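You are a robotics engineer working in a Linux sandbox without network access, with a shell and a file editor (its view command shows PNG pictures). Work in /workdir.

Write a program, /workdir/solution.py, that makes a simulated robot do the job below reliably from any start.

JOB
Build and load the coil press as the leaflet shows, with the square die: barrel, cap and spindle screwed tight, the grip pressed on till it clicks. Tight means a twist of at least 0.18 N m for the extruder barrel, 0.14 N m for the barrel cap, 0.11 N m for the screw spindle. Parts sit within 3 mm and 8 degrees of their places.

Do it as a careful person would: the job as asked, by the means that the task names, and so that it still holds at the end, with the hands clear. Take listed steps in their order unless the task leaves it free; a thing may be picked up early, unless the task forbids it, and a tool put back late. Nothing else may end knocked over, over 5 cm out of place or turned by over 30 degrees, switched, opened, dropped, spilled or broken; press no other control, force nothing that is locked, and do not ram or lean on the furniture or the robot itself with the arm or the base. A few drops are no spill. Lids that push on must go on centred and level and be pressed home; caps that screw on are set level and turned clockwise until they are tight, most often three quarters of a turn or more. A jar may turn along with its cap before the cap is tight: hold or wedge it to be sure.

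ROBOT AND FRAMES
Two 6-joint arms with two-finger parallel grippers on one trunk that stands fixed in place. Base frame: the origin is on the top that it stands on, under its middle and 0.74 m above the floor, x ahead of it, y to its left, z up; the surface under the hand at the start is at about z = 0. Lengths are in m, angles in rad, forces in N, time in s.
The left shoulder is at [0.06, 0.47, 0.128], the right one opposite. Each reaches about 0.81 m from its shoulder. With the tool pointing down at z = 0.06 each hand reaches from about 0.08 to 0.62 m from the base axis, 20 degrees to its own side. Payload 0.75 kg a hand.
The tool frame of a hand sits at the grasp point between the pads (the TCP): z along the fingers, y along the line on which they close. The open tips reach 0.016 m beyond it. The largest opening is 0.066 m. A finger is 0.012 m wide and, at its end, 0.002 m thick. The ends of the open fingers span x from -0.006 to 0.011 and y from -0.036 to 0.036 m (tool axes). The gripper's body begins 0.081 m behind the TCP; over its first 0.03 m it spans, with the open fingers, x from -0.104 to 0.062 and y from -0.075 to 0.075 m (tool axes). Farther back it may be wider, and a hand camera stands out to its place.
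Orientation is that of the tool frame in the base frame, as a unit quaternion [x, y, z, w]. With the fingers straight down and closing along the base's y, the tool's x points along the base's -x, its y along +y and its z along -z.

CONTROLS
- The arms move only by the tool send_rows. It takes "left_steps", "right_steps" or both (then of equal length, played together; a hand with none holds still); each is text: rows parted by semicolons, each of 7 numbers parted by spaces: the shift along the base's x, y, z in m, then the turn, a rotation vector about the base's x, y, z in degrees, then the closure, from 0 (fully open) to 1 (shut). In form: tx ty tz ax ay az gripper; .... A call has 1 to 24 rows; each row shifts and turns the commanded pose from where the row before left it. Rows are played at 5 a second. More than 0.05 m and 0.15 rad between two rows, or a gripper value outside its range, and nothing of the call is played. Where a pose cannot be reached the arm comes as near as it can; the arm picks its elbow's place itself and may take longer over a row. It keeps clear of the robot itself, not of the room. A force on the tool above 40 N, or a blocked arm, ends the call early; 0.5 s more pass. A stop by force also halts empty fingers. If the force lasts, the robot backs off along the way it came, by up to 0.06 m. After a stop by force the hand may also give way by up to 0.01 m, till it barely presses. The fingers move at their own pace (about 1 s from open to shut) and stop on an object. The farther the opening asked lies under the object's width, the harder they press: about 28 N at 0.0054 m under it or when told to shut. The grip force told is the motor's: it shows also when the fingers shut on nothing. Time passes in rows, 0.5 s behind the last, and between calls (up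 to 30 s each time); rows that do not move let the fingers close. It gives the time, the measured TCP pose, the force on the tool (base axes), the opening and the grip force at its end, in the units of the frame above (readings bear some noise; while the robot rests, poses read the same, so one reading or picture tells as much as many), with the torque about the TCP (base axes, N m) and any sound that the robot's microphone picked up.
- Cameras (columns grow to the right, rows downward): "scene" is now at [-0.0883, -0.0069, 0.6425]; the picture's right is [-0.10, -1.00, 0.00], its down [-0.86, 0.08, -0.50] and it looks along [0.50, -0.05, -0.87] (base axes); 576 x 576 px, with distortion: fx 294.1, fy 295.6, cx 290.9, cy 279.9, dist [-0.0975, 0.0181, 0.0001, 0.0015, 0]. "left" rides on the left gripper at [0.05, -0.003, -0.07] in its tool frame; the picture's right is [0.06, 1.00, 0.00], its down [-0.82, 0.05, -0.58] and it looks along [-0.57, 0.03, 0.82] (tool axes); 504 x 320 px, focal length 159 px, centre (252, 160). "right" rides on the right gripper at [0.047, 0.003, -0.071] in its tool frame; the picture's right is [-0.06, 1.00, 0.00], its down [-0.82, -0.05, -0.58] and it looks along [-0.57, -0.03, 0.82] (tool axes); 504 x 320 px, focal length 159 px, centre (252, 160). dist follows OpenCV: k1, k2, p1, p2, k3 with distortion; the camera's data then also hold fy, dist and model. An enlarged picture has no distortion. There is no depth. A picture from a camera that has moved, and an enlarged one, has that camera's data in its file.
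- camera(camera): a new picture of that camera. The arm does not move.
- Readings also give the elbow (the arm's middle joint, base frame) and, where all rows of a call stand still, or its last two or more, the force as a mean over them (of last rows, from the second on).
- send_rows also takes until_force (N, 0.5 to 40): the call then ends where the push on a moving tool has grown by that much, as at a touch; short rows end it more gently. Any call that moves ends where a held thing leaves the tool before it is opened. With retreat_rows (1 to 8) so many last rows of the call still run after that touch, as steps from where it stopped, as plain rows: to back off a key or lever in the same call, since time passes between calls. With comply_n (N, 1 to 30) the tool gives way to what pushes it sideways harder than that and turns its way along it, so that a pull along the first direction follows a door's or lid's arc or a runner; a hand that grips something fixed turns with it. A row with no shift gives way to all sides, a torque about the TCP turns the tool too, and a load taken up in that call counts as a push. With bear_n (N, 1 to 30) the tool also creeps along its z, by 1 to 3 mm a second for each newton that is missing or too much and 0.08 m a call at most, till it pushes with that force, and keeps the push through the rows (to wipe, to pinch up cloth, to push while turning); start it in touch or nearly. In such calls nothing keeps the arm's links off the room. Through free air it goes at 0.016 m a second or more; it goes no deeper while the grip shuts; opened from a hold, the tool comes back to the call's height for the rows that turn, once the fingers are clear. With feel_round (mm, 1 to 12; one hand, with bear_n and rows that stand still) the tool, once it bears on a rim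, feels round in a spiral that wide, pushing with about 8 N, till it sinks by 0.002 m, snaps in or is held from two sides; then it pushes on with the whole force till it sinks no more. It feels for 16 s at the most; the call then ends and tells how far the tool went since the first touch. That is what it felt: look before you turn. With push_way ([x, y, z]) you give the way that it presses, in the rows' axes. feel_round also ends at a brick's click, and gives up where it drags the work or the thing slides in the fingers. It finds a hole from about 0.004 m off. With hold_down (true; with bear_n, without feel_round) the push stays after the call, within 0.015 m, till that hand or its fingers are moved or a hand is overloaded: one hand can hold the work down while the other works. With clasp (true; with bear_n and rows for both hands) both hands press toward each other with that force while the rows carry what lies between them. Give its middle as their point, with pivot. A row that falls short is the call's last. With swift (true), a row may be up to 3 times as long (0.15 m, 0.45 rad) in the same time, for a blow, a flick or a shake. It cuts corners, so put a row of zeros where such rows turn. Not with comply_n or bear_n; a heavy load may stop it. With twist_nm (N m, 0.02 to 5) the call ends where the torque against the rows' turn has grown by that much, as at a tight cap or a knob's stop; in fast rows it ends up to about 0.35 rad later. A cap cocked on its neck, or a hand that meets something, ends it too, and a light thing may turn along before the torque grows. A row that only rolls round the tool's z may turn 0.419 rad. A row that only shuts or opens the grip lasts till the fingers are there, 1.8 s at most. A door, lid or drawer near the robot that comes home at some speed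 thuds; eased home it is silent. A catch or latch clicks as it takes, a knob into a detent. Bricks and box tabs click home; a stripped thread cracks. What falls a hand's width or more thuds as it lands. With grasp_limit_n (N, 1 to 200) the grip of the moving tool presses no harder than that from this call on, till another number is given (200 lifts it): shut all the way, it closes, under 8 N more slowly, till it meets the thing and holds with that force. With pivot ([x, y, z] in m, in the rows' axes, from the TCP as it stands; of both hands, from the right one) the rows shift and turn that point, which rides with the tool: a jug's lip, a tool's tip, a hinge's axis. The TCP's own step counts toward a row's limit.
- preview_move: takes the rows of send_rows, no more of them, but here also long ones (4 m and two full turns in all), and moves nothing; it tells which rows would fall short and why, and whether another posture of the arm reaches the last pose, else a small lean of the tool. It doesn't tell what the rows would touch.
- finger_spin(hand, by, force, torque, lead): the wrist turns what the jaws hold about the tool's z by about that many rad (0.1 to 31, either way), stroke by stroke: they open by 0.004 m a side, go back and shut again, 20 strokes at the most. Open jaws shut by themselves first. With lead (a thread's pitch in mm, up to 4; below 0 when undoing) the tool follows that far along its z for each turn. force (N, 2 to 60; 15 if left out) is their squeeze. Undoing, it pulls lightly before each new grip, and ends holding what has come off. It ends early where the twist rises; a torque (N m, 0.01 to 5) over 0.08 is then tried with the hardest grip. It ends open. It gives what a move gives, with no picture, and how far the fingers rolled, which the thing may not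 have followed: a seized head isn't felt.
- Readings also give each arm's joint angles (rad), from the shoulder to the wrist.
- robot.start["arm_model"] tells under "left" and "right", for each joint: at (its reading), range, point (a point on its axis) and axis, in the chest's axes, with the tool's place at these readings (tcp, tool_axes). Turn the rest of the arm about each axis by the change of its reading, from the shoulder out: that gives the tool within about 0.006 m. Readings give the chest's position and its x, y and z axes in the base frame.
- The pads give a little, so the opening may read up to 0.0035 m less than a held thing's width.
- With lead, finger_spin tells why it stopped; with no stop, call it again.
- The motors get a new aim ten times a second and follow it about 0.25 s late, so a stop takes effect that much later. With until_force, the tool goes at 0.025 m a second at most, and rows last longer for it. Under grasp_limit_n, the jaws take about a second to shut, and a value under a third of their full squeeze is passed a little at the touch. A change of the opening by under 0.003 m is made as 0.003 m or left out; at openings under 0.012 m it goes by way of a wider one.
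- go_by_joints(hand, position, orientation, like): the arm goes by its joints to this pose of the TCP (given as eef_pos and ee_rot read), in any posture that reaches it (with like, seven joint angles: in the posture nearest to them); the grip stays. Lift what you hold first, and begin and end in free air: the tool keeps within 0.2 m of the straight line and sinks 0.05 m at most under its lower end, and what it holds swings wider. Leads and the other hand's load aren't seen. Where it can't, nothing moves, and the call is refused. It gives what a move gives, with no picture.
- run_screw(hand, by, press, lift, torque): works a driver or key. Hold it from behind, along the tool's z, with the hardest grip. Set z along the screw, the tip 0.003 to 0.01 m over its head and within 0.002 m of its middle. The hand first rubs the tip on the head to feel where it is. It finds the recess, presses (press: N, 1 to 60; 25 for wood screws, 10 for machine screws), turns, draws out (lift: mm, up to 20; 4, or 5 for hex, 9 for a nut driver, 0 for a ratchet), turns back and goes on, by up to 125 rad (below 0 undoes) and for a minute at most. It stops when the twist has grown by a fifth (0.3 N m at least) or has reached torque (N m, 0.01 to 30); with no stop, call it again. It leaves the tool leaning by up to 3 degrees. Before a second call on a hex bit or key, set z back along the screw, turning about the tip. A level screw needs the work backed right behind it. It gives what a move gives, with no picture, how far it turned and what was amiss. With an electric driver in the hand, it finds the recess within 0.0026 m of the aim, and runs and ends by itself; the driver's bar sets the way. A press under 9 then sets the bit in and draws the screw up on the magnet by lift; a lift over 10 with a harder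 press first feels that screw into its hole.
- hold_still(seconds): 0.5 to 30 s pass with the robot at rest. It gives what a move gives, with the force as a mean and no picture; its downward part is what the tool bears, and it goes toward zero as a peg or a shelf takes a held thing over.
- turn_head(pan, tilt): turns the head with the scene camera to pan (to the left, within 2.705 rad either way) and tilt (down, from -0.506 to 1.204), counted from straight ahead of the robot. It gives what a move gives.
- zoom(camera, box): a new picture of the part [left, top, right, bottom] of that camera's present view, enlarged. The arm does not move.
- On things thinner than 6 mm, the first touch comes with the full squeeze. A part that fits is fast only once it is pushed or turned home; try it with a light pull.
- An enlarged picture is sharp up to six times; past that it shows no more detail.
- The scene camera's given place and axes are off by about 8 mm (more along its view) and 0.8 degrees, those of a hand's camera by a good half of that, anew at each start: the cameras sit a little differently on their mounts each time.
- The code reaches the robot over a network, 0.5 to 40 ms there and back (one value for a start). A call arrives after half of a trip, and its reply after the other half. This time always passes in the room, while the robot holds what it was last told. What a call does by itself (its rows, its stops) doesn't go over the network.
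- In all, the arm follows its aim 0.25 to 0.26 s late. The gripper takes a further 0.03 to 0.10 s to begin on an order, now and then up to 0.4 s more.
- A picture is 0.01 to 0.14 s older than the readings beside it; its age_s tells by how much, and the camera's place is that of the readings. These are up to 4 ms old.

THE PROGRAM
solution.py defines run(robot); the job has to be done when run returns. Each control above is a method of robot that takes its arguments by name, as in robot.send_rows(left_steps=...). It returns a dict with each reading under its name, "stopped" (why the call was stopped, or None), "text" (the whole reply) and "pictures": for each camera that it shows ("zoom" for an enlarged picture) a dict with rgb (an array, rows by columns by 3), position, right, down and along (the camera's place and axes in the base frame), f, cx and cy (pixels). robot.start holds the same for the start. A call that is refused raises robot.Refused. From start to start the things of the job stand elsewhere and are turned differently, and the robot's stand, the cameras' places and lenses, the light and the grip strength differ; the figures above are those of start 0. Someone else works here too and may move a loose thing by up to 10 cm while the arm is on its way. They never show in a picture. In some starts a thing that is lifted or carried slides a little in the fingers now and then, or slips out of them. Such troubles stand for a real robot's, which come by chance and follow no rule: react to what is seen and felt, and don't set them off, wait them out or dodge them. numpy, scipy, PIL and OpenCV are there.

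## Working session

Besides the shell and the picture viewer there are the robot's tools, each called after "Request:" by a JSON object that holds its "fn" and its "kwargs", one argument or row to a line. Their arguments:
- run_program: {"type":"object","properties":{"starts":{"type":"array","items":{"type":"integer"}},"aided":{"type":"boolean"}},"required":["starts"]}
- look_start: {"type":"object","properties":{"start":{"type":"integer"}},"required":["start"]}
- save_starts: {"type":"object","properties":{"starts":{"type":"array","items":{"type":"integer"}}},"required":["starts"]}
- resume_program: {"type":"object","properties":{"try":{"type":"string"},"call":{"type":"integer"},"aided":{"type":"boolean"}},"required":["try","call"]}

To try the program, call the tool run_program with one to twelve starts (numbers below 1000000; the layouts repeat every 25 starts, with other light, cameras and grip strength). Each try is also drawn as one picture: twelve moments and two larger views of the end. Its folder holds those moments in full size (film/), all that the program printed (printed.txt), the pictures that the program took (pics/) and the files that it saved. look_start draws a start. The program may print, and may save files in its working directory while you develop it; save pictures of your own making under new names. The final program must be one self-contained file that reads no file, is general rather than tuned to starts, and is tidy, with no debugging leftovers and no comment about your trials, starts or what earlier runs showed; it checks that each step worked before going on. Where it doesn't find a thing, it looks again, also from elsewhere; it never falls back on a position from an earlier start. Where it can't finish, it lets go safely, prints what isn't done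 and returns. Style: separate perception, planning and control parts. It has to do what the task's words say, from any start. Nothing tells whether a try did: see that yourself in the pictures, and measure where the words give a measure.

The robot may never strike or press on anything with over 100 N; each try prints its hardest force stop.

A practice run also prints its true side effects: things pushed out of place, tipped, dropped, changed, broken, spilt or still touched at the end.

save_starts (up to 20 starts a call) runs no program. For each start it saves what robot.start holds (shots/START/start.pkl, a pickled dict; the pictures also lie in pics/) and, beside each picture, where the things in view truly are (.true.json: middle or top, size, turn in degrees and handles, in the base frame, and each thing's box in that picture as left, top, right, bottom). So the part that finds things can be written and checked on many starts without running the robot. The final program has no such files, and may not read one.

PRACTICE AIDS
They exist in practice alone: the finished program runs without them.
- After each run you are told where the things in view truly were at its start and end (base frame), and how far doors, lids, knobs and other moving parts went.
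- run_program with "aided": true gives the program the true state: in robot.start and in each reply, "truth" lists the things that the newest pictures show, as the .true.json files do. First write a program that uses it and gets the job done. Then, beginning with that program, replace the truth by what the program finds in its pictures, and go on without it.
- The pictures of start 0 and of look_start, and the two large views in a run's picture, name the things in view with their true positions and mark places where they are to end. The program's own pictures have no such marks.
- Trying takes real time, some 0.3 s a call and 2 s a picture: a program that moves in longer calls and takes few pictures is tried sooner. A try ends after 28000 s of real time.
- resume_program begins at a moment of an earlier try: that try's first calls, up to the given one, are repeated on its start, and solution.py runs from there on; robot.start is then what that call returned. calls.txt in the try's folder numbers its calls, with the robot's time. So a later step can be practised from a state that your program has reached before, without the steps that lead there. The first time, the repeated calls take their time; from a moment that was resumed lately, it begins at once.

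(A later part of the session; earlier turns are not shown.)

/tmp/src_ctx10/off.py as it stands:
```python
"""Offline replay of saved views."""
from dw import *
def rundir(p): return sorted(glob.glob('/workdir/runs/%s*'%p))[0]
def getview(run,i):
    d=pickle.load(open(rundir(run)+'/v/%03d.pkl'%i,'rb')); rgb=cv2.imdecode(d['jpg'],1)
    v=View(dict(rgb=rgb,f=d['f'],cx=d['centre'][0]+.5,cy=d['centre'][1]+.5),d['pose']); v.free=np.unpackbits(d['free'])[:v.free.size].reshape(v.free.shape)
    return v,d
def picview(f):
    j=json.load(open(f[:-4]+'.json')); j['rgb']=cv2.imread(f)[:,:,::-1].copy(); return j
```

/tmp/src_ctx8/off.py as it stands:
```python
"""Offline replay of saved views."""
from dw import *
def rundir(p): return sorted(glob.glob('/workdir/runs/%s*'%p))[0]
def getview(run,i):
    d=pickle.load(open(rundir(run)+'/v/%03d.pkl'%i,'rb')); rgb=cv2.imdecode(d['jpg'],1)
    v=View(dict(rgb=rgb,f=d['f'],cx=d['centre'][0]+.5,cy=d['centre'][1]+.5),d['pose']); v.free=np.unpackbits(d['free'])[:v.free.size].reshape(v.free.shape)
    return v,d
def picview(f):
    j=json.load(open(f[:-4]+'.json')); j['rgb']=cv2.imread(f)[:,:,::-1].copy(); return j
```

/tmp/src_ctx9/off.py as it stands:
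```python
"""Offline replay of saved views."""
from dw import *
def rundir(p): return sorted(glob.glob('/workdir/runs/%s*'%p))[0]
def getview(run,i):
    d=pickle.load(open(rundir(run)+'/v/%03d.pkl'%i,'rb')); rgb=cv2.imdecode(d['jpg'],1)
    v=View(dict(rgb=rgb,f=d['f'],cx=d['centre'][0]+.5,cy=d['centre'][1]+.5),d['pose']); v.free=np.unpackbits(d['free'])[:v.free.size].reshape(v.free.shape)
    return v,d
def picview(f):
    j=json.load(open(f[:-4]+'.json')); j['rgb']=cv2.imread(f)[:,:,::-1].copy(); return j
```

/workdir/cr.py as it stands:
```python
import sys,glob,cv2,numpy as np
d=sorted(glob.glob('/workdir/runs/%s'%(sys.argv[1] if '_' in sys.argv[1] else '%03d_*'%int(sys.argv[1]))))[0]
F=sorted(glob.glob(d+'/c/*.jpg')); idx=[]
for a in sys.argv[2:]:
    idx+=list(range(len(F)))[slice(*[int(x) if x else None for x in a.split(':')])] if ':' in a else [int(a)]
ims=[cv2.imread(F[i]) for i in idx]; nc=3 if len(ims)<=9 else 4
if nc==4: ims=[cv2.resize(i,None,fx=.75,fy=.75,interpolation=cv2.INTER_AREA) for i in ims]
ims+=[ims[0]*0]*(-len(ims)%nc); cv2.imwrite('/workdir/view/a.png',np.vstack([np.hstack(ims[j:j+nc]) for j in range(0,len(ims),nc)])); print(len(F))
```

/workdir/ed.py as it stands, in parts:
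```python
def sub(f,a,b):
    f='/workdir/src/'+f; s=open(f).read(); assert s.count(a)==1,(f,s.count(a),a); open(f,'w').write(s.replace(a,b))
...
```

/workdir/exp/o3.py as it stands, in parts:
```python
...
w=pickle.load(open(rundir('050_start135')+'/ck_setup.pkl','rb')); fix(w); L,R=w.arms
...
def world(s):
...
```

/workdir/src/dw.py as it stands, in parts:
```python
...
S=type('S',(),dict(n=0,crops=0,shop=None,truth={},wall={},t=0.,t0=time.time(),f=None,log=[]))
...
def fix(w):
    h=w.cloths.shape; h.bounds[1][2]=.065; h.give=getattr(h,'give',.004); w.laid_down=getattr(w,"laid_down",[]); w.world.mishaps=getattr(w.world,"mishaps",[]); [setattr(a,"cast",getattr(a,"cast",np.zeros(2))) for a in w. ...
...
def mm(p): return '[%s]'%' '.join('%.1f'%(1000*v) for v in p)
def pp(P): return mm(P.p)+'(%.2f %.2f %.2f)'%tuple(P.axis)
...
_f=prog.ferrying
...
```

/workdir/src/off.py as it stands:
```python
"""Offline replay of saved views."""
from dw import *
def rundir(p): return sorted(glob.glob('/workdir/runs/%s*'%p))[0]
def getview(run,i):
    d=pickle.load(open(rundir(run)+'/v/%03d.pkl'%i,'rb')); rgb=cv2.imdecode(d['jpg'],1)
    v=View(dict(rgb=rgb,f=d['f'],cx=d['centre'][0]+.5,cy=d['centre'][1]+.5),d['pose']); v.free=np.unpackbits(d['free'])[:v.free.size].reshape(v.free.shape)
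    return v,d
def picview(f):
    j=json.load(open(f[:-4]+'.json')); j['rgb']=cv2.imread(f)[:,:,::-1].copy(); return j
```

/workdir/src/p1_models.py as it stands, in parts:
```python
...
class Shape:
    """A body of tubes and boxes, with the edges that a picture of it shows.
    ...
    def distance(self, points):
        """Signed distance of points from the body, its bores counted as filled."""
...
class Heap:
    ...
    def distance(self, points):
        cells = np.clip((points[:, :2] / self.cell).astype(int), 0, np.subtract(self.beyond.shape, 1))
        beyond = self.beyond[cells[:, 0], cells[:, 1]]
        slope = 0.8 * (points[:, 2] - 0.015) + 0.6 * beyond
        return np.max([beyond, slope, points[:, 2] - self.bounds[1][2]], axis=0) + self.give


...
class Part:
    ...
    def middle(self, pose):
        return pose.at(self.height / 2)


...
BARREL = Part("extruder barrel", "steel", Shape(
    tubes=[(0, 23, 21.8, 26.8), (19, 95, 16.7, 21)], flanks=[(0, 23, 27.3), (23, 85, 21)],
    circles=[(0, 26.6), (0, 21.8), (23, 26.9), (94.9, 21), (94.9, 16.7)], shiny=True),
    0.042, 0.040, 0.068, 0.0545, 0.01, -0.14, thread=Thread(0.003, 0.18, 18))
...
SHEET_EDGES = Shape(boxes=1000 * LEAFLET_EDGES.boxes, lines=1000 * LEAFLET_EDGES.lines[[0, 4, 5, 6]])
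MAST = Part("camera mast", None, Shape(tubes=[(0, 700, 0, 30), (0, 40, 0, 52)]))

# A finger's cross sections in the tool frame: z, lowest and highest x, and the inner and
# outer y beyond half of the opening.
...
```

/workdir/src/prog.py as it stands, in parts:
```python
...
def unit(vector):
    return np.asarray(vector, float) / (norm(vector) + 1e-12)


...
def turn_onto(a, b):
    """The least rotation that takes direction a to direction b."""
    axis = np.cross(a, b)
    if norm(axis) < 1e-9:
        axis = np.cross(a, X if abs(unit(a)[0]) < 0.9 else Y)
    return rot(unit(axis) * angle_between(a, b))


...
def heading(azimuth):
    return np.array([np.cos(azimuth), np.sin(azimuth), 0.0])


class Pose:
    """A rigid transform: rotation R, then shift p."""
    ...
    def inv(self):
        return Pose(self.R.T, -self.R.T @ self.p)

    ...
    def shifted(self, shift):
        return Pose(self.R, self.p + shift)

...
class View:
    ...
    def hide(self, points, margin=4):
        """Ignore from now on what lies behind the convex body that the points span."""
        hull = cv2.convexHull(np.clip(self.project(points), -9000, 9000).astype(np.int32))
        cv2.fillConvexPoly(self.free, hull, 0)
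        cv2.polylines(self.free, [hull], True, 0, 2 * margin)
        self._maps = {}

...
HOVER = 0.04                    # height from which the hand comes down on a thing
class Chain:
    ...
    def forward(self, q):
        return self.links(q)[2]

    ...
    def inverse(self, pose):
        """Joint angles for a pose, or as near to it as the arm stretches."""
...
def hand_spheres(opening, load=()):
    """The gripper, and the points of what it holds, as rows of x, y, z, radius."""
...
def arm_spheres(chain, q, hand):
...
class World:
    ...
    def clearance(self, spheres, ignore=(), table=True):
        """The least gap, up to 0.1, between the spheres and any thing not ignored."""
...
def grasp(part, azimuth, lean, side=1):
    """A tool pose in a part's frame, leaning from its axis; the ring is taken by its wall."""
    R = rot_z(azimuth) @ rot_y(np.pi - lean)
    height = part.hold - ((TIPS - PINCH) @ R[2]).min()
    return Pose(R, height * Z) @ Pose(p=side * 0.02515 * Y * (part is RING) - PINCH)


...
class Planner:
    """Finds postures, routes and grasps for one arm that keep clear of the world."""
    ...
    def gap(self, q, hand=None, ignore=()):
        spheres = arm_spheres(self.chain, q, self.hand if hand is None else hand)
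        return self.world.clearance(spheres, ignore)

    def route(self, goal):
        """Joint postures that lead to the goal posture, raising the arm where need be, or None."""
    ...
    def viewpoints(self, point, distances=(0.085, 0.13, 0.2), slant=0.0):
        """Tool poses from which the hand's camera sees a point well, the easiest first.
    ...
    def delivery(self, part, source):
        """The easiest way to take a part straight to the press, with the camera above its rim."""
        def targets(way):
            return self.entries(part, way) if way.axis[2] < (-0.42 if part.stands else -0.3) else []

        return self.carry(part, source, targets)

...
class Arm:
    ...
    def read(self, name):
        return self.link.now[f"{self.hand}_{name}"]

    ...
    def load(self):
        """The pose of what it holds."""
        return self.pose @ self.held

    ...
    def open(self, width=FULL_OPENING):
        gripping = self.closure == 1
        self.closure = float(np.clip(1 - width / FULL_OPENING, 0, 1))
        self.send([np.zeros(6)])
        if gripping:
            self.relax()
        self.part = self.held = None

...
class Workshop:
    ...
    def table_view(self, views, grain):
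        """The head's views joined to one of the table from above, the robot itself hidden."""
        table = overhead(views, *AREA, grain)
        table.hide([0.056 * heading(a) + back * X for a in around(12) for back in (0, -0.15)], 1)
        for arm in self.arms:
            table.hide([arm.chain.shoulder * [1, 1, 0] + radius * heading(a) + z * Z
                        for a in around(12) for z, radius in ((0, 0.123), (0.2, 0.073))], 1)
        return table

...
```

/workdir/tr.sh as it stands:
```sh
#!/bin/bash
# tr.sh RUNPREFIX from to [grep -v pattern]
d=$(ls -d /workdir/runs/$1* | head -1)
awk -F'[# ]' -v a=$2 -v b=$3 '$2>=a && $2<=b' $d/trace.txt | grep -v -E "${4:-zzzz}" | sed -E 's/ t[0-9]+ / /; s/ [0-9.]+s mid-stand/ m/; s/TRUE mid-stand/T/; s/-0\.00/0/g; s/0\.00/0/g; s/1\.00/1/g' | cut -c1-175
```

View /workdir/view/a.png

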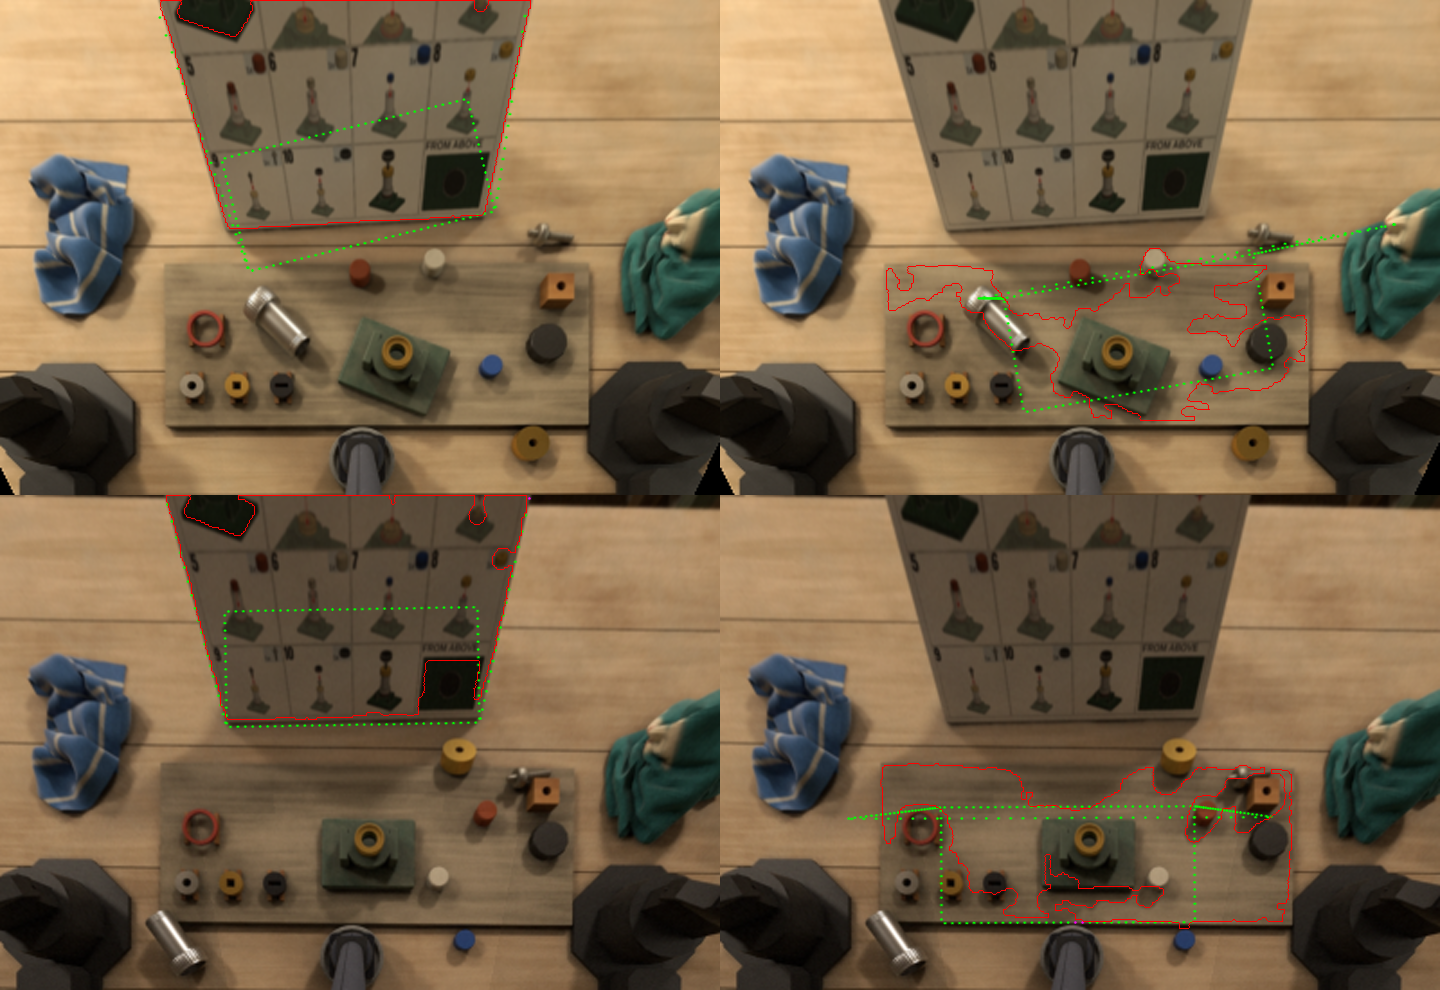

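View /workdir/start0/pics/000_scene.png

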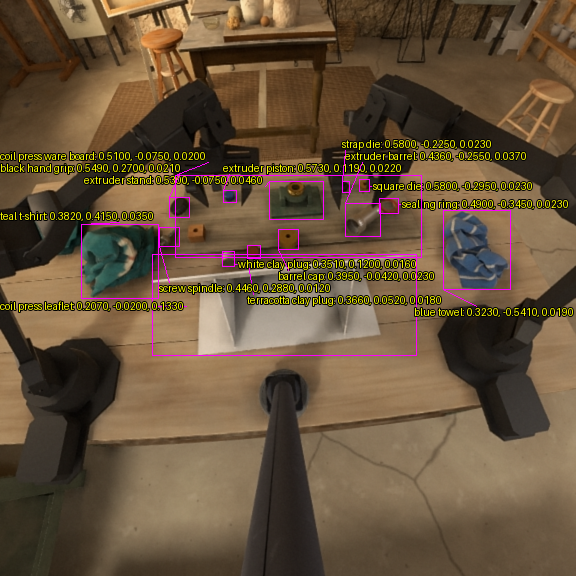

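```bash
cd /workdir; python cr.py 063_start411 45 46 47 48; python - <<'E'
import sys; sys.path.insert(0,'/workdir/src')
import pickle,numpy as np
np.set_printoptions(precision=3,suppress=True,linewidth=170)
_,L=pickle.load(open('/workdir/runs/063_start411/log.pkl','rb'))
for i in (191,192,195):
    c,k,r=L[i]; print(i,c,r['text'][:420].replace('\n',' | ')); print(r.get('right_eef_pos'),r.get('right_joint angles'),r.get('right_wrist_force'))
E
```

```text
143
191 zoom 1.56 times; it has an f, cx and cy of its own
None None None
192 send_rows t: 491.5 | left_eef_pos: [0.2844, 0.5959, 0.2783] | left_ee_rot: [-0.235, 0.971, 0.023, -0.03] | left_wrist_force: [-0.4, -0.6, -0.3] | left_moment: [-0.02, 0.0, -0.02] | left_opening: 0.066 | left_finger_force: 0.2 | left_joint angles: [-0.466, -0.295, 0.0, 1.716, -0.059, 1.77, -0.002] | left_elbow: [0.033, 0.456, 0.4319] | right_eef_pos: [0.1584, -0.3999, 0.1378] | right_ee_rot: [0.668, 0.733, 0.118, 0.054] | right_wrist_force: [-3.5, -
[0.1584, -0.3999, 0.1378] [0.77, -1.038, 0.0, 2.611, -0.094, 1.326, 2.26] [-3.5, -4.0, -1.8]
195 send_rows t: 511.9 | left_eef_pos: [0.2844, 0.5959, 0.2783] | left_ee_rot: [-0.235, 0.971, 0.023, -0.03] | left_wrist_force: [0.4, 0.4, -0.2] | left_moment: [0.01, 0.02, 0.03] | left_opening: 0.066 | left_finger_force: 0.0 | left_joint angles: [-0.466, -0.295, 0.0, 1.716, -0.059, 1.77, -0.002] | left_elbow: [0.033, 0.456, 0.4319] | right_eef_pos: [0.1541, -0.4024, 0.1398] | right_ee_rot: [0.669, 0.732, 0.119, 0.051] | right_wrist_force: [-3.2, -0.1
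[0.1541, -0.4024, 0.1398] [0.777, -1.066, 0.0, 2.611, -0.091, 1.351, 2.265] [-3.2, -0.1, -0.5]
```

View /workdir/view/a.png

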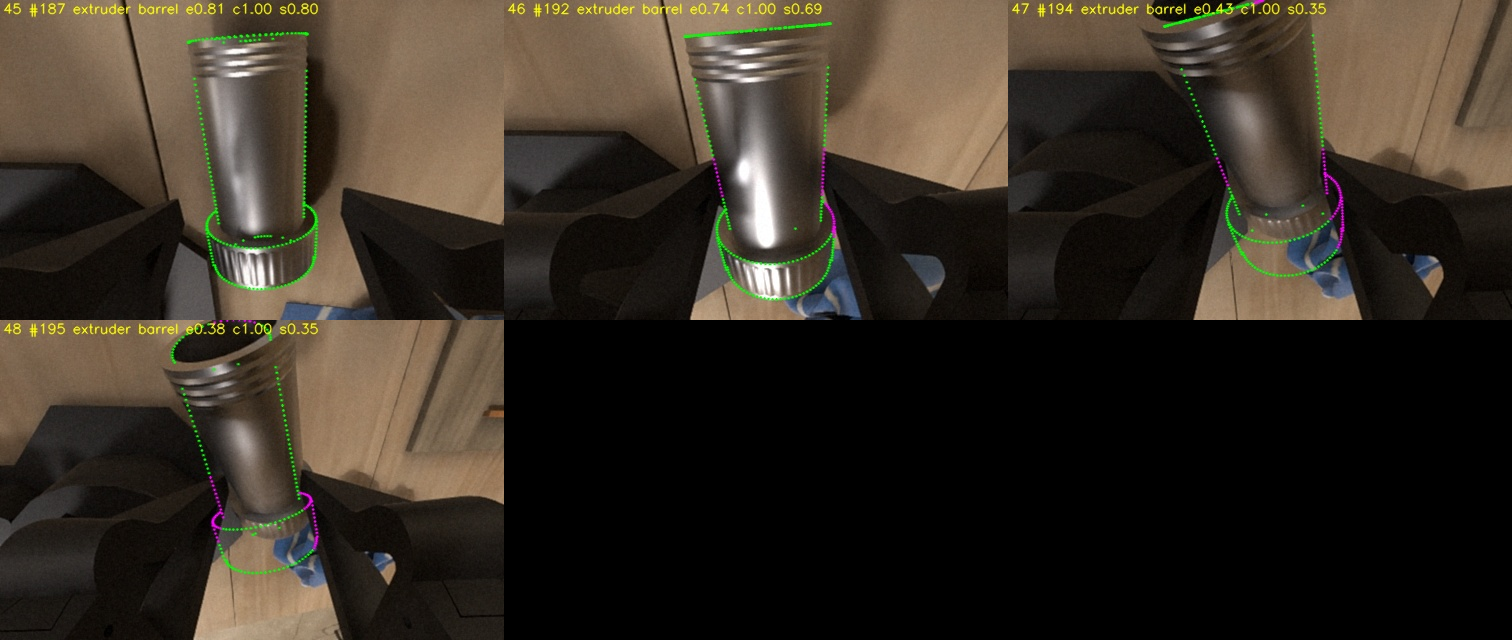

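```bash
cd /workdir; cat exp/o3.py; cat > /tmp/e.py <<'E'
from ed import *
sub('p1_models.py','''MAST = Part("camera mast", None, Shape(tubes=[(0, 700, 0, 30), (0, 40, 0, 52)]))
''','''MAST = Part("camera mast", None, Shape(tubes=[(0, 700, 0, 30), (0, 40, 0, 52)]))
PEDESTAL = Shape(tubes=[(0, 15, 0, 122), (0, 200, 0, 75)])     # under each shoulder
''')
sub('p3_planning.py','''        spheres = arm_spheres(self.chain, q, self.hand if hand is None else hand)
        return self.world.clearance(spheres, ignore)
''','''        """The least gap between the arm and the world, or between its hand and its own pedestal."""
        hand = self.hand if hand is None else hand
        spheres = arm_spheres(self.chain, q, hand)
        own = PEDESTAL.distance(spheres[:len(hand), :3] - self.chain.shoulder * [1, 1, 0]) - hand[:, 3]
        return min(self.world.clearance(spheres, ignore), own.min())
''')
sub('p5_job.py','''            table.hide([arm.chain.shoulder * [1, 1, 0] + radius * heading(a) + z * Z
                        for a in around(12) for z, radius in ((0, 0.123), (0.2, 0.073))], 1)
''','''            table.hide(PEDESTAL.hull + arm.chain.shoulder * [1, 1, 0], 1)
''')
E
cp src/prog.py /tmp/prog_before.py; PYTHONPATH=. python /tmp/e.py; python build.py; cat exp/s9.py
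```

```text
import sys; sys.path.insert(0,'/workdir/src')
from off import *
from dw import _f
w=pickle.load(open(rundir('050_start135')+'/ck_setup.pkl','rb')); fix(w); L,R=w.arms
for a in w.arms: a.chain.shoulder=np.array([.06,.47*np.sign(a.chain.shoulder[1]),.128])
S.quiet=True
def world(s):
    f=glob.glob('/workdir/shots/%d/pics/*scene*.true.json'%s)[0]
    t=json.load(open(f)); t=t['things'] if isinstance(t,dict) else t
    d={x['name']:x for x in t}; W=World(); w.world=W; W.places[MAST]=Pose()
    def P(n,z=None):
        x=d[n]; c=np.array(x.get('centre') or x['top']); return Pose(rot_z(np.radians(x['yaw'])),[*c[:2],z])
    flip=s in(8,13)
    W.places[BOARD]=Pose(rot_z(np.pi/2),(0.19,-.025,0) if flip else (.51,-.075,0))
    if 'coil press leaflet' in d: W.places[LEAFLET]=P('coil press leaflet',0)
    W.places[STAND]=P('extruder stand',.012)
    for p in CHARGE+[CAP,GRIP]:
        if p.name in d: q=P(p.name,0); W.places[p]=q.shifted(W.floor(q.p)*Z)
    for p in (ROUND_DIE,STRAP_DIE):
        if p.name in d: W.places[p]=P(p.name,.018)
    cov=np.zeros((260,375),np.uint8)
    for x in t:
        if 'corners' in x:
            c=np.array(x['corners']+x['own_corners'])[:,:2]; px=(np.array(AREA[1])-c)/.0032
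            cv2.fillConvexPoly(cov,cv2.convexHull(px[:,::-1].astype(np.int32)),1)
    if cov.any(): W.places[Part('cloths',None,Heap(cov,.0032))]=Pose(rot_z(np.pi),[*AREA[1],0])
    return W,d
def test(W,p):
    t0=time.time()
    c=[Planner(W,a).delivery(p,W.places[p]).cost for a in w.arms]
    a=w.by_nearness(W.places[p].p)[0]
    fc=_f(W,p,a,w.builder,c[a is R]+.5).cost if min(c)>2.1 else 0
    return '%.1f/%.1f%s'%(*c,' F%.1f'%fc if fc else '')+(' %.0fs'%(time.time()-t0) if time.time()-t0>10 else '')
if __name__=='__main__':
  for s in map(int,sys.argv[1:]):
    W,d=world(s); st=W.places[STAND]; out=[]
    for p in CHARGE+[CAP,SPINDLE,GRIP]:
        W.built=ORDER[:ORDER.index(p)]; W.move_press(st)
        if p is SPINDLE and p.name in d:
            r=[]
            for az in around(3,s):
                m=np.array(d[p.name]['centre']); ax=unit(heading(az)+.16*Z); Q=Pose(turn_onto(Z,ax),m-ax*.039)
                Q=Q.shifted((W.floor(m)-Q(p.shape.hull)[:,2].min())*Z); W.places[p]=Q; r.append(test(W,p))
            out.append('spi '+', '.join(r))
        elif p in W.places: out.append('%s %s'%(p.name.split()[-1][:3],test(W,p)))
    print(s,' | '.join(out).replace('inf','-'),flush=True)
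import sys; sys.path.insert(0,'/workdir/src')
from off import *
from dw import _f
S.quiet=True
rng=np.random.default_rng(int(sys.argv[1])); cks=sorted(glob.glob('/workdir/runs/055*/ck_[0-8].pkl')+glob.glob('/workdir/runs/060*/ck_[0-8].pkl'))
from collections import Counter
C=Counter(); bad=[]; t00=time.time()
while time.time()-t00<float(sys.argv[2]):
    f=cks[rng.integers(len(cks))]; w=pickle.load(open(f,'rb')); fix(w); W=w.world; p=ORDER[len(W.built)]
    if p not in W.places: continue
    if p in RAILS and rng.random()<.5: continue
    P0=W.places[p]; m=p.middle(P0); low=P0(p.shape.hull)[:,2].min()
    for k in range(30):
        P=P0.turned(rot_z(rng.uniform(-3.14,3.14)),m).shifted(rng.uniform(.05,.1)*heading(rng.uniform(0,6.28)))
        if p.stands and abs(P.axis[2])>.6: P=Pose(p=p.middle(P)-Z*p.height/2)
        h=P(p.shape.hull); fl=W.floor(h)
        if fl.max()!=fl.min(): continue
        P=P.shifted((fl.max()-h[:,2].min())*Z); h=P(p.shape.hull)
        if W.clearance(np.column_stack([h,0*h[:,0]]),[p,BOARD],False)>.004 and in_area(p.middle(P)) and P.p[0]<.72 and min(norm((P.p-a.chain.shoulder)[:2]) for a in w.arms)>.16: break
    else: continue
    W.places[p]=P; res='none'
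    for a in w.by_nearness(P.p):
        pl=Planner(W,a)
        if pl.delivery(p,P).cost<np.inf: res='ok'; break
        if next(pl.picks(p,P),None) is None: continue
        if _f(W,p,a,w.builder).cost<np.inf: res='ok'; break
        res='noferry'
    C[res]+=1
    if res!='ok':
        h=P(p.shape.hull); sp=np.column_stack([h,0*h[:,0]])
        near=[(o.name[-8:],int(1000*(o.shape.distance(q.inv(h)).min()))) for o,q in W.places.items() if o is not p and o is not BOARD and o.shape.distance(q.inv(h)).min()<.05]
        print(f[-17:],p.name[-8:],res,pp(P),near,flush=True); bad.append((f,P))
print(C); pickle.dump(bad,open('/workdir/exp/bad%s.pkl'%sys.argv[1],'wb'))
```

```bash
cd /workdir; cat > exp/s11.py <<'E'
import sys; sys.path.insert(0,'/workdir/src')
from off import *
out=[]
for rd in sorted(glob.glob('/workdir/runs/05*')+glob.glob('/workdir/runs/06*')):
    try: _,L=pickle.load(open(rd+'/log.pkl','rb')); w=pickle.load(open(rd+'/ck_setup.pkl','rb'))
    except Exception: continue
    best=(9,)
    for i,(c,k,r) in enumerate(L):
        if c!='send_rows': continue
        for a in w.arms:
            if a.hand+'_steps' in k:
                P=Pose(Rotation.from_quat(r[a.hand+'_ee_rot']).as_matrix(),r[a.hand+'_eef_pos']); h=hand_spheres(r[a.hand+'_opening'])
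                d=PEDESTAL.distance(P(h[:,:3])-a.chain.shoulder*[1,1,0])-h[:,3]
                best=min(best,(d.min(),i,mm(P(h[d.argmin(),:3])),r['stopped'] and r['stopped'][:60] or ''))
    out.append((best,rd[-12:]))
for b,r in sorted(out)[:12]: print(r,'%.0f'%(1000*b[0]),*b[1:])
E
export OMP_NUM_THREADS=1; python exp/s11.py; (timeout 400 python exp/o3.py 8 13 0 15 > /tmp/o3.txt &); timeout 400 python exp/s9.py 7 200; cat /tmp/o3.txt
```

```text
054_start211 -38 148 [83.1 -442.7 162.3] 
063_start411 -34 196 [73.6 -435.1 163.2] 
063_start358 -9 152 [45.6 406.3 194.0] 
050_start133 -6 184 [60.1 389.3 176.1] 
055_start233 12 168 [45.0 387.3 182.0] 
054_start188 36 367 [15.1 -366.2 134.0] 
051_start165 49 787 [153.9 339.9 233.2] 
055_start238 59 346 [71.8 -332.6 168.8] 
060_start324 66 162 [210.6 -309.8 52.3] 
053_start188 86 55 [88.9 -320.0 240.7] 
053_start190 97 35 [235.2 -431.9 217.9] 
050_start140 98 33 [259.5 -463.4 248.7] 
start227/ck_3.pkl lay plug none [713.8 -26.2 0.0](0.00 0.00 1.00) []
start335/ck_7.pkl  spindle none [411.2 229.6 21.0](0.03 -1.00 0.08) [('en block', 5)]
start244/ck_7.pkl  spindle none [693.3 195.8 4.7](0.30 0.94 0.16) []
Counter({'ok': 56, 'none': 3})
8 plu 1.8/0.1 | plu 1.2/0.1 | pis 1.0/0.1 | cap 2.4/0.4 | spi -/0.8, -/1.9, -/0.8 | gri -/0.3
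13 plu 0.4/0.2 | plu 0.6/0.0 | pis 1.6/0.0 | cap -/0.1 | spi -/1.5, -/0.9, -/1.0 | gri -/0.3
0 plu 2.9/0.8 | plu 2.5/- F1.9 | pis 2.5/- F1.9 | cap 3.8/1.3 | spi 3.6/- F3.4 12s, 3.2/- F2.4 12s, 3.5/- F2.7 | gri 4.0/- F2.3
15 plu 2.0/- | plu 2.5/- F- | pis 0.9/- | cap 1.4/- | spi 2.0/-, 1.2/-, 1.2/- | gri 1.0/-
```

```bash
cd /workdir; sed -i 's/PEDESTAL = Shape(tubes=\[(0, 15, 0, 122), (0, 200, 0, 75)\])/PEDESTAL = Shape(tubes=[(0, 15, 0, 120), (0, 150, 0, 68)])/' src/p1_models.py; python build.py; cat > exp/s12.py <<'E'
import sys; sys.path.insert(0,'/workdir/src')
from off import *
from dw import _f
S.quiet=True
w=pickle.load(open(rundir('063_start411')+'/ck_2.pkl','rb')); fix(w); W=w.world; R=w.arms[1]
for p,ax in (((.1943,-.4116,.0279),(-.05,1,-.08)),((.21,-.40,.0279),(1,0,-.08)),((.21,-.38,.0279),(-.7,.7,-.08)),((.25,-.42,.0279),(-1,0,-.08)),((.16,-.36,.0279),(0.7,.7,-.08))):
    W.places[BARREL]=Pose(turn_onto(Z,unit(np.array(ax))),p); t=time.time()
    pl=Planner(W,R); c=_f(W,BARREL,R,R)
    print(p,'views',len(pl.viewpoints(BARREL.middle(W.places[BARREL]))),'direct %.1f ferry %.1f'%(pl.delivery(BARREL,W.places[BARREL]).cost,c.cost),'%.0fs'%(time.time()-t))
    if c.cost<np.inf:
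        tool=(c.source@c.grasp).shifted(HOVER*Z); q=R.chain.inverse(tool)
        class A: pass
        a=A(); a.chain=R.chain; a.q=q; a.spheres=lambda: hand_spheres(.041,c.grasp.inv(BARREL.shape.hull)); P=W.places.pop(BARREL)
        pl=Planner(W,a); r=pl.route(R.chain.inverse((c.target@c.grasp).shifted(HOVER*Z)))
        print('   tool',pp(tool),'gap %.3f'%pl.gap(q),'route',r and [mm(R.chain.forward(x).p) for x in r])
E
OMP_NUM_THREADS=1 python exp/s12.py; OMP_NUM_THREADS=1 python exp/s11.py | head -5
```

```text
(0.1943, -0.4116, 0.0279) views 32 direct inf ferry 2.4 16s
   tool [192.0 -364.8 76.2](0.00 -0.08 -1.00) gap 0.014 route ['[169.3 -386.9 102.1]', '[345.2 -494.7 344.6]', '[437.9 -245.1 90.8]', '[437.9 -245.1 90.8]']
(0.21, -0.4, 0.0279) views 61 direct 1.5 ferry 2.4 12s
   tool [261.8 -400.0 75.8](-0.08 0.00 -1.00) gap 0.039 route ['[229.9 -410.3 113.7]', '[366.0 -292.9 242.1]', '[440.4 -249.4 90.8]']
(0.21, -0.38, 0.0279) views 31 direct 4.8 ferry 2.4 9s
   tool [180.0 -350.0 76.7](-0.30 0.30 -0.90) gap 0.007 route ['[149.1 -357.3 105.8]', '[339.4 -524.1 315.7]', '[435.6 -241.2 91.0]', '[435.6 -241.2 91.0]']
(0.25, -0.42, 0.0279) views 39 direct inf ferry 2.4 12s
   tool [207.6 -420.0 75.2](-0.18 0.00 -0.98) gap 0.024 route ['[207.6 -420.0 75.2]', '[435.7 -241.3 89.5]', '[435.7 -241.3 89.5]']
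(0.16, -0.36, 0.0279) views 33 direct inf ferry 3.3 33s
   tool [197.8 -331.0 75.0](-0.21 0.48 -0.85) gap 0.003 route ['[197.8 -331.0 75.0]', '[303.0 -437.1 181.9]', '[415.5 -329.2 241.9]', '[472.2 -265.6 89.6]']
054_start211 -9 148 [113.2 -428.5 137.5] 
063_start411 3 196 [90.1 -427.1 152.6] 
050_start133 4 181 [58.9 386.7 137.1] 
063_start358 11 155 [44.0 387.3 143.7] 
055_start233 19 165 [43.4 387.1 140.5] 
```

```bash
cd /workdir; ./tr.sh 063_start400 105 150 | grep -v "place \|delivery" | cut -c1-150; ./tr.sh 063_start339 0 2000 | grep -B7 "Trouble" | grep -v "place \|delivery\|foot" | cut -c1-170
```

```text
#105  c22 r square die [576.1 -284.7 19.1](0 0 1) e0.89 c1 s0.90 d [-0.3 -0.3 -0.2] m [53.7 -219.2 11.6] T [50.0 -220.0 11.0] y90 t0
#108 shut 200 op 35.8 F 32
#110  c23 r square die [578.4 -282.5 61.6](-0.01 -0.01 1) e0.90 c1 s0.72 d [-0.2 -0.1 0.2] m [55.9 -217.0 54.1] T [53.0 -218.0 53.0] y90 t0
#110 held [6.8 0.0 20.3](-0.52 0 -0.85) op 0.0358
#110 picked held [6.8 0.0 20.3](-0.52 0 -0.85) op 0.0358
#112  c24 r stand [522.2 -65.7 12.0](0 0 1) e0.71 c1 s0.69 d [-0.2 -0.1 -0.1] 0.5s
#114  c25 r square die [523.2 -68.9 96.1](0 0.01 1) e0.90 c1 s0.75 d [-0.1 -0.1 -0.0] m [1.0 -3.2 88.6] T [1.0 -3.0 88.0] y90 t1
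#114 held [6.9 -0.0 20.3](-0.52 0 -0.85) op 0.0358
#114 LEAD r square die lean 32 stretch 0.87 [0.0 0.0]
#115     foot [-4.2 1.1 79.8] aim [-1.9 -1.6 78.0] tilt 0.15 F [-18 -17  -5]
#116     foot [-1.4 -1.7 79.1] aim [-2.0 -1.6 78.1] tilt 0.15 F [-9 -9  0]
#117     foot [-1.2 -1.3 66.4] aim [-1.9 -1.6 68.0] tilt 0.15 F [12 11 15]
#118     foot [0.4 -0.1 66.0] aim [1.9 1.6 67.0] tilt 0.16 F [-21 -18   2]
#119 shut 9 op 36.2 F 11
#120     foot [0.7 0.2 66.7] aim [0.8 0.7 63.0] tilt 0 F [15 13  4]
#120 led in 0 [0.7 0.2 66.7] tilt 0 F [15. 13.  4.] op 36.2
#121  c26 r square die [523.2 -65.2 79.3](-0.07 -0.07 1) e0.80 c1 s0.67 d [-0.0 0.0 0.6] m [0.6 0.2 71.8] T [1.0 0.0 72.0] y91 t5
#121   on press [0.5 -0.9 67.3](-0.07 0.07 1) yaw -88
#121 >> The square die stayed on the rim.
#122 shut 200 op 35.8 F 32
#124  c27 r square die [522.8 -65.3 101.7](-0.07 -0.07 1) e0.90 c1 s0.79 d [-0.1 -0.1 0.7] m [0.3 0.1 94.2] T [1.0 0.0 94.0] y92 t5
#124 held [6.3 0.1 19.9](-0.44 0 -0.90) op 0.0358
#126  c28 r stand [522.1 -65.6 12.0](0 0 1) e0.72 c1 s0.61 d [-0.1 0.1 0.1] 0.6s
#128  c29 r square die [521.2 -66.3 97.4](0.01 0 1) e0.90 c1 s0.78 d [-0.1 -0.1 0.1] m [-0.9 -0.6 89.9] T [-1.0 -1.0 90.0] y90 t1
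#128 held [6.3 0.1 19.8](-0.44 0 -0.90) op 0.0358
#128 LEAD r square die lean 26 stretch 0.90 [2.0 0.0]
#129     foot [0.9 0.7 79.9] aim [-0.4 -0.3 78.0] tilt 0.15 F [-23 -19  -6]
#130     foot [0.2 0.2 78.1] aim [-0.4 -0.3 78.1] tilt 0.15 F [-20 -16  -5]
#131     foot [-1.9 -2.2 68.2] aim [-0.4 -0.3 68.0] tilt 0.16 F [18 16  4]
#132     foot [0.6 0.1 66.1] aim [3.5 2.8 67.0] tilt 0.17 F [-28 -24   1]
#133 shut 9 op 36.3 F 11
#134     foot [1.0 0.6 66.8] aim [2.3 1.9 63.0] tilt 0.01 F [16 14  5]
#134 led in 0 [1.0 0.6 66.8] tilt 0.01 F [16. 14.  5.] op 36.2
#135  c30 r square die [523.1 -65.2 78.8](-0.07 -0.06 1) e0.79 c1 s0.71 d [-0.4 -0.3 -0.0] m [0.6 0.3 71.3] T [1.0 0.0 71.0] y91 t5
#135   on press [0.5 -0.9 66.8](-0.06 0.07 1) yaw -88
#135 >> The square die stayed on the rim.
#136 shut 200 op 35.8 F 32
#138  c31 r square die [521.1 -63.8 102.1](-0.06 -0.05 1) e0.89 c1 s0.82 d [-0.4 -0.3 -0.0] m [-1.3 1.6 94.6] T [-1.0 1.0 94.0] y91 t4
#138 held [6.4 0.1 19.7](-0.36 0 -0.93) op 0.0358
#140  c32 r stand [522.7 -65.8 12.0](0 0 1) e0.71 c1 s0.71 d [0.5 -0.1 -0.0] 0.6s
#142  c33 r square die [524.5 -66.6 97.6](0 0.01 1) e0.88 c1 s0.80 d [-0.1 -0.0 0.1] m [1.9 -0.8 90.1] T [2.0 -1.0 90.0] y90 t0
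#142 held [6.5 0.1 19.6](-0.36 0 -0.93) op 0.0358
#142 LEAD r square die lean 21 stretch 0.93 [-2.0 0.0]
#143     foot [2.0 0.9 76.5] aim [3.6 2.7 78.0] tilt 0.14 F [20 17  0]
#144     foot [2.8 2.2 77.5] aim [3.6 2.7 77.7] tilt 0.15 F [11  9 -4]
#145     foot [2.6 2.5 77.9] aim [3.5 2.7 78.0] tilt 0.15 F [ 3  2 -6]
#146     foot [4.0 3.2 79.0] aim [3.5 2.7 78.4] tilt 0.16 F [ 8  7 -3]
#147     foot [3.2 2.5 67.9] aim [3.6 2.7 68.0] tilt 0.15 F [ 5  6 14]
#148     foot [0.1 0.2 67.5] aim [-0.4 -0.3 67.0] tilt 0.15 F [18 15  3]
#149 shut 9 op 36.2 F 11
#150     foot [0.3 0.9 66.7] aim [0.8 0.6 63.0] tilt 0 F [-22 -18   0]
#150 led in 0 [0.3 0.9 66.7] tilt 0 F [-22. -18.   0.] op 36.2
#65  c14 r sealing ring [507.4 -340.3 20.9](-0.01 0 1) e0.87 c0.99 s0.86 d [-2.6 1.3 0.6] m [-38.0 -270.6 11.3] T [-37.0 -271.0 11.0] y91 t0
#65 PICK r sealing ring cost 0.8 lean 40 tool [-0.11 -0.63 -0.77] -> [545.3 -69.7 80.0](0 0 1)
#69  c15 r sealing ring [508.4 -340.5 21.0](-0.01 0 1) e0.93 c1 s0.93 d [1.0 -0.2 0.2] m [-37.0 -270.8 11.5] T [-37.0 -271.0 11.0] y91 t0
#79 STOP stopped in row 1 (right hand): the held thing left the tool; the commanded pose is now the measured one
#79 shut 20 op 0.0 F 26
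#81 >> Trouble: the fingers missed the sealing ring.
--
#382  c60 l ruder piston [381.6 130.9 8.5](-0.06 0.20 0.98) e0.72 c1 s0.69 d [4.7 0.6 -4.5] m [-163.9 201.7 6.0] T [-165.0 202.0 4.0] y14 t32
#383  c61 l ruder piston [380.7 134.0 7.3](0 0 1) e0.56 c1 s0.55 d [-0.3 1.1 -1.0] m [-164.2 202.8 5.1] T [-165.0 202.0 4.0] y14 t32
#383   ferry left 2.4 s cost 2.1
#383 PICK l extruder piston cost 2.1 lean 24 tool [ 0.05  0.22 -0.97] -> [413.9 8.6 12.0](0 0 1)
#387  c62 l ruder piston [380.4 132.7 5.2](0.06 -0.04 1) e0.42 c1 s0.40 d [-0.0 -0.6 -3.1] m [-163.9 201.1 2.9] T [-165.0 202.0 4.0] y14 t32
#391 shut 200 op 0.0 F 26
#393 >> Trouble: the fingers missed the extruder piston.
--
#579  c89 l crew spindle [413.2 242.6 21.9](0.95 0.31 0.02) e0.59 c0.99 s0.55 d [7.1 -0.2 -1.8] m [-93.1 323.4 10.5] T [-97.0 322.0 12.0] y-93 t81
#580  c90 l wooden block [448.4 211.5 9.6](0.01 0 1) e0.83 c0.87 s0.67 d [1.8 1.5 -1.9] 0.4s
#580   ferry left 17.5 s cost 3.6
#580 PICK l screw spindle cost 3.6 lean 77 tool [-0.27  0.18 -0.95] -> [467.7 28.4 25.3](-0.87 -0.50 0)
#583  c91 l crew spindle [411.8 243.2 17.0](0.94 0.30 0.15) e0.65 c1 s0.60 d [-1.6 0.0 -1.1] m [-94.8 323.5 10.5] T [-97.0 322.0 12.0] y-93 t81
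#587 >> Trouble: the fingers did not get down to the screw spindle.
```

```bash
cd /workdir; awk 'length>100 {print FILENAME":"FNR": "length}' src/p[0-9]_*.py | wc -l; awk 'length>104 {print FILENAME":"FNR": "$0}' src/p[0-9]_*.py; cat src/p0_head.py; python - <<'E'
import ast,re,collections
src=open('/workdir/src/prog.py').read(); t=ast.parse(src)
names=collections.Counter(re.findall(r'[A-Za-z_][A-Za-z_0-9]*',src))
for n in ast.walk(t):
    if isinstance(n,(ast.FunctionDef,ast.ClassDef)) and names[n.name]<2: print('unused',n.name)
    if isinstance(n,ast.Assign):
        for x in ast.walk(n):
            if isinstance(x,ast.Name) and isinstance(x.ctx,ast.Store) and names[x.id]<2: print('unused',x.id)
            if isinstance(x,ast.Attribute) and isinstance(x.ctx,ast.Store) and names[x.attr]<2: print('unused attr',x.attr)
    if isinstance(n,(ast.Import,ast.ImportFrom)):
        for a in n.names:
            if names[a.asname or a.name]<2: print('unused import',a.name)
    if isinstance(n,ast.FunctionDef):
        used={x.id for x in ast.walk(n) if isinstance(x,ast.Name) and isinstance(x.ctx,ast.Load)}
        for a in n.args.args:
            if a.arg not in used and a.arg!='self': print('unused arg',n.name,a.arg)
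        for x in ast.walk(n):
            if isinstance(x,ast.Name) and isinstance(x.ctx,ast.Store) and x.id not in used and x.id!='_': print('unused local',n.name,x.id)
E
```

```text
37
src/p3_planning.py:76:         near, far = np.array([wrist - self.shoulder, tool.p - self.shoulder]) @ heading(self.sense * q[0])
src/p3_planning.py:131:         """A sighted pose, moved along the line of sight until it rests on the floor, within a leeway."""
src/p3_planning.py:272:         return max(map(self.arm.pose.shifted, steps), key=lambda tool: self.gap(self.chain.inverse(tool)))
src/p3_planning.py:368:         options = [Carry(cost + self.chain.strain(end @ way) + 0.7 * self.world.misgiving(end @ way), end, way)
src/p3_planning.py:370:         tight = [replace(pick, cost=pick.cost + 1.5, opening=approach_width(part, 0.006)) for pick in options]
src/p5_job.py:150:             if not known or seen.score > 0.45 and norm(part.middle(seen.pose) - part.middle(known)) > 0.015:
src/p5_job.py:315:             self.world.places.setdefault(RAILS[part], Pose(self.world.places[BOARD].R, source.at(-0.008)))
src/p5_job.py:346:         if self.planner(arm).has_room(part, (level := arm.carrying(carry.target, tool)).shifted(0.004 * Z)):
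src/p6_build.py:219:         heights = np.arange(part.seat, part.entry, 0.004) if part.thread or part is RING else [part.seat]
"""Builds and loads the coil press as its leaflet shows.

Parts of this file: geometry, part models, perception, planning, control, the job.
Lengths are in m and angles in rad, except in the part models, which are in mm.
"""
from dataclasses import dataclass, replace
from functools import cached_property
from itertools import product, tee

import cv2
import numpy as np
from scipy.optimize import least_squares, minimize
from scipy.spatial.distance import cdist
from scipy.spatial.transform import Rotation


class Trouble(Exception):
    """A step did not work out; the message says what was seen or felt."""


# ======================================================================================
# Geometry
# ======================================================================================

X, Y, Z = np.eye(3)


def rot(vector):
    return Rotation.from_rotvec(vector).as_matrix()


def rotvec(matrix):
    return Rotation.from_matrix(matrix).as_rotvec()


def rot_y(angle):
    c, s = np.cos(angle), np.sin(angle)
    return np.array([[c, 0, s], [0, 1, 0], [-s, 0, c]])


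def rot_z(angle):
    c, s = np.cos(angle), np.sin(angle)
    return np.array([[c, -s, 0], [s, c, 0], [0, 0, 1]])


def norm(vector):
    return float(np.linalg.norm(vector))


def unit(vector):
    return np.asarray(vector, float) / (norm(vector) + 1e-12)


def wrap(angle, period=2 * np.pi):
    return (angle + period / 2) % period - period / 2


def angle_between(a, b):
    return float(np.arccos(np.clip(unit(a) @ unit(b), -1, 1)))


def turn_onto(a, b):
    """The least rotation that takes direction a to direction b."""
    axis = np.cross(a, b)
    if norm(axis) < 1e-9:
        axis = np.cross(a, X if abs(unit(a)[0]) < 0.9 else Y)
    return rot(unit(axis) * angle_between(a, b))


def around(count, start=0.0):
    return start + np.arange(count) * 2 * np.pi / count


def heading(azimuth):
    return np.array([np.cos(azimuth), np.sin(azimuth), 0.0])


class Pose:
    """A rigid transform: rotation R, then shift p."""

    def __init__(self, R=None, p=(0, 0, 0)):
        self.R = np.eye(3) if R is None else R
        self.p = np.array(p, float)

    def __matmul__(self, other):
        return Pose(self.R @ other.R, self.p + self.R @ other.p)

    def __call__(self, points):
        return np.asarray(points) @ self.R.T + self.p

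    @property
    def inv(self):
        return Pose(self.R.T, -self.R.T @ self.p)

    @property
    def axis(self):
        return self.R[:, 2]

    @property
    def yaw(self):
        return float(np.arctan2(self.R[1, 0], self.R[0, 0]))

    def at(self, height):
        """The point that far along the pose's own z."""
        return self.p + height * self.axis

    def shifted(self, shift):
        return Pose(self.R, self.p + shift)

    def turned(self, R, about):
        return Pose(R @ self.R, about + R @ (self.p - about))

    def toward(self, other, share):
        return Pose(rot(share * rotvec(other.R @ self.R.T)) @ self.R,
                    self.p + share * (other.p - self.p))
unused import cdist
unused __matmul__
```

```bash
cd /workdir; sed -i '/^from scipy.spatial.distance import cdist/d' src/p0_head.py; grep -n cdist src/*.py exp/*.py | grep -v prog.py | head -3; awk 'length>100 {print FILENAME":"FNR": "$0}' src/p[0-9]_*.py | sed 's/^src\///'
```

```text
p1_models.py:100:         cells = np.clip((points[:, :2] / self.cell).astype(int), 0, np.subtract(self.beyond.shape, 1))
p1_models.py:208:     tubes=[(0, 22, 6.4, 26.3)], flanks=[(0, 22, 26.7)], circles=[(22, 26.35), (22, 6.4), (0, 26.1)]),
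p1_models.py:239: SHEET_EDGES = Shape(boxes=1000 * LEAFLET_EDGES.boxes, lines=1000 * LEAFLET_EDGES.lines[[0, 4, 5, 6]])
p2_vision.py:73:             self.hide(pose([outer * heading(a) + z * Z for a in around(16) for z in (z0, z1)]), margin)
p2_vision.py:319:         """A fit may stop short in distance, and that of a long shape in its direction: start again."""
p2_vision.py:334:                 best = max(best, refine(start, prior, max(wide / 2, 2)), key=lambda seen: seen.score)
p2_vision.py:336:             starts = [best.pose.shifted(by * best.pose.axis) for by in np.arange(-0.012, 0.013, 0.002)]
p2_vision.py:341:     fits = [max(((refine(pose, pose, wide), pose) for pose in guesses), key=lambda fit: fit[0].score)]
p2_vision.py:362:     """The likeliest sightings of a loose part anywhere in a view; floor gives the support's height."""
p2_vision.py:375:         near = [group for group in groups if norm(part.middle(pose) - part.middle(group[0])) < 0.025]
p2_vision.py:405:     """A sighting of a shape that stands flat within radius of a point, turned by up to a half turn."""
p2_vision.py:450:     fits = [minimize(misfit, start, method="Nelder-Mead", options={"initial_simplex": start + simplex})
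p2_vision.py:456:     """The leaflet's pose in a coarse overhead view: it is paler than wood, if hardly so in shade."""
p2_vision.py:461:         fits += [fit_leaflet(table, patch, plain & ~pale) for patch in patches(plain & pale, 3000)[:2]]
p3_planning.py:76:         near, far = np.array([wrist - self.shoulder, tool.p - self.shoulder]) @ heading(self.sense * q[0])
p3_planning.py:106:                       *(np.linspace([*elbow + flank, 0.04], [*chain.shoulder + flank, 0.04], 10)[:-3]
p3_planning.py:131:         """A sighted pose, moved along the line of sight until it rests on the floor, within a leeway."""
p3_planning.py:132:         if (np.abs(self.places[STAND].inv(part.middle(pose))[:2]) < STAND.shape.bounds[1][:2]).all():
p3_planning.py:151:         return (part in RAILS or self.floor(outline, 0.004).max() > self.floor(outline, -0.004).min()
p3_planning.py:197:         rises = np.arange(0, 0.04, 0.013) if part is BARREL else np.arange(0, max(spare, 0.001), 0.0039)
p3_planning.py:241:         own = PEDESTAL.distance(spheres[:len(hand), :3] - self.chain.shoulder * [1, 1, 0]) - hand[:, 3]
p3_planning.py:272:         return max(map(self.arm.pose.shifted, steps), key=lambda tool: self.gap(self.chain.inverse(tool)))
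p3_planning.py:346:         """Cost and angle of turning a part in the grasp that brought it, so that its thread takes."""
p3_planning.py:365:         """The grasps of a part that the hand has room for, as carries with no target, easiest first."""
p3_planning.py:368:         options = [Carry(cost + self.chain.strain(end @ way) + 0.7 * self.world.misgiving(end @ way), end, way)
p3_planning.py:370:         tight = [replace(pick, cost=pick.cost + 1.5, opening=approach_width(part, 0.006)) for pick in options]
p4_control.py:169:             elif np.abs(sum(stalled := [*stalled, step])).max() > 0.012:    # something is in the way
p5_job.py:150:             if not known or seen.score > 0.45 and norm(part.middle(seen.pose) - part.middle(known)) > 0.015:
p5_job.py:315:             self.world.places.setdefault(RAILS[part], Pose(self.world.places[BOARD].R, source.at(-0.008)))
p5_job.py:346:         if self.planner(arm).has_room(part, (level := arm.carrying(carry.target, tool)).shifted(0.004 * Z)):
p5_job.py:372:         """Take a loose part in a grasp that brings it to the press, or lay it where that can be done.
p6_build.py:199:         if pose and part.thread and (has_entered(part, pose) or part is SPINDLE and is_upright(pose)):
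p6_build.py:219:         heights = np.arange(part.seat, part.entry, 0.004) if part.thread or part is RING else [part.seat]
p6_build.py:258:         """Turn a part down stroke by stroke; returns its pose on the stand and whether it is tight."""
p6_build.py:278:         """Grip, turn clockwise, open and swing back; returns whether a rising twist ended the turn."""
p6_build.py:282:         options = {"force": -(3 + vigour) * Z, "twist_nm": thread.sought} if angle > 0 else {"force": Z}
p6_build.py:290:         """Measure a screwed part between the open fingers, and keep the press's place up to date."""
```

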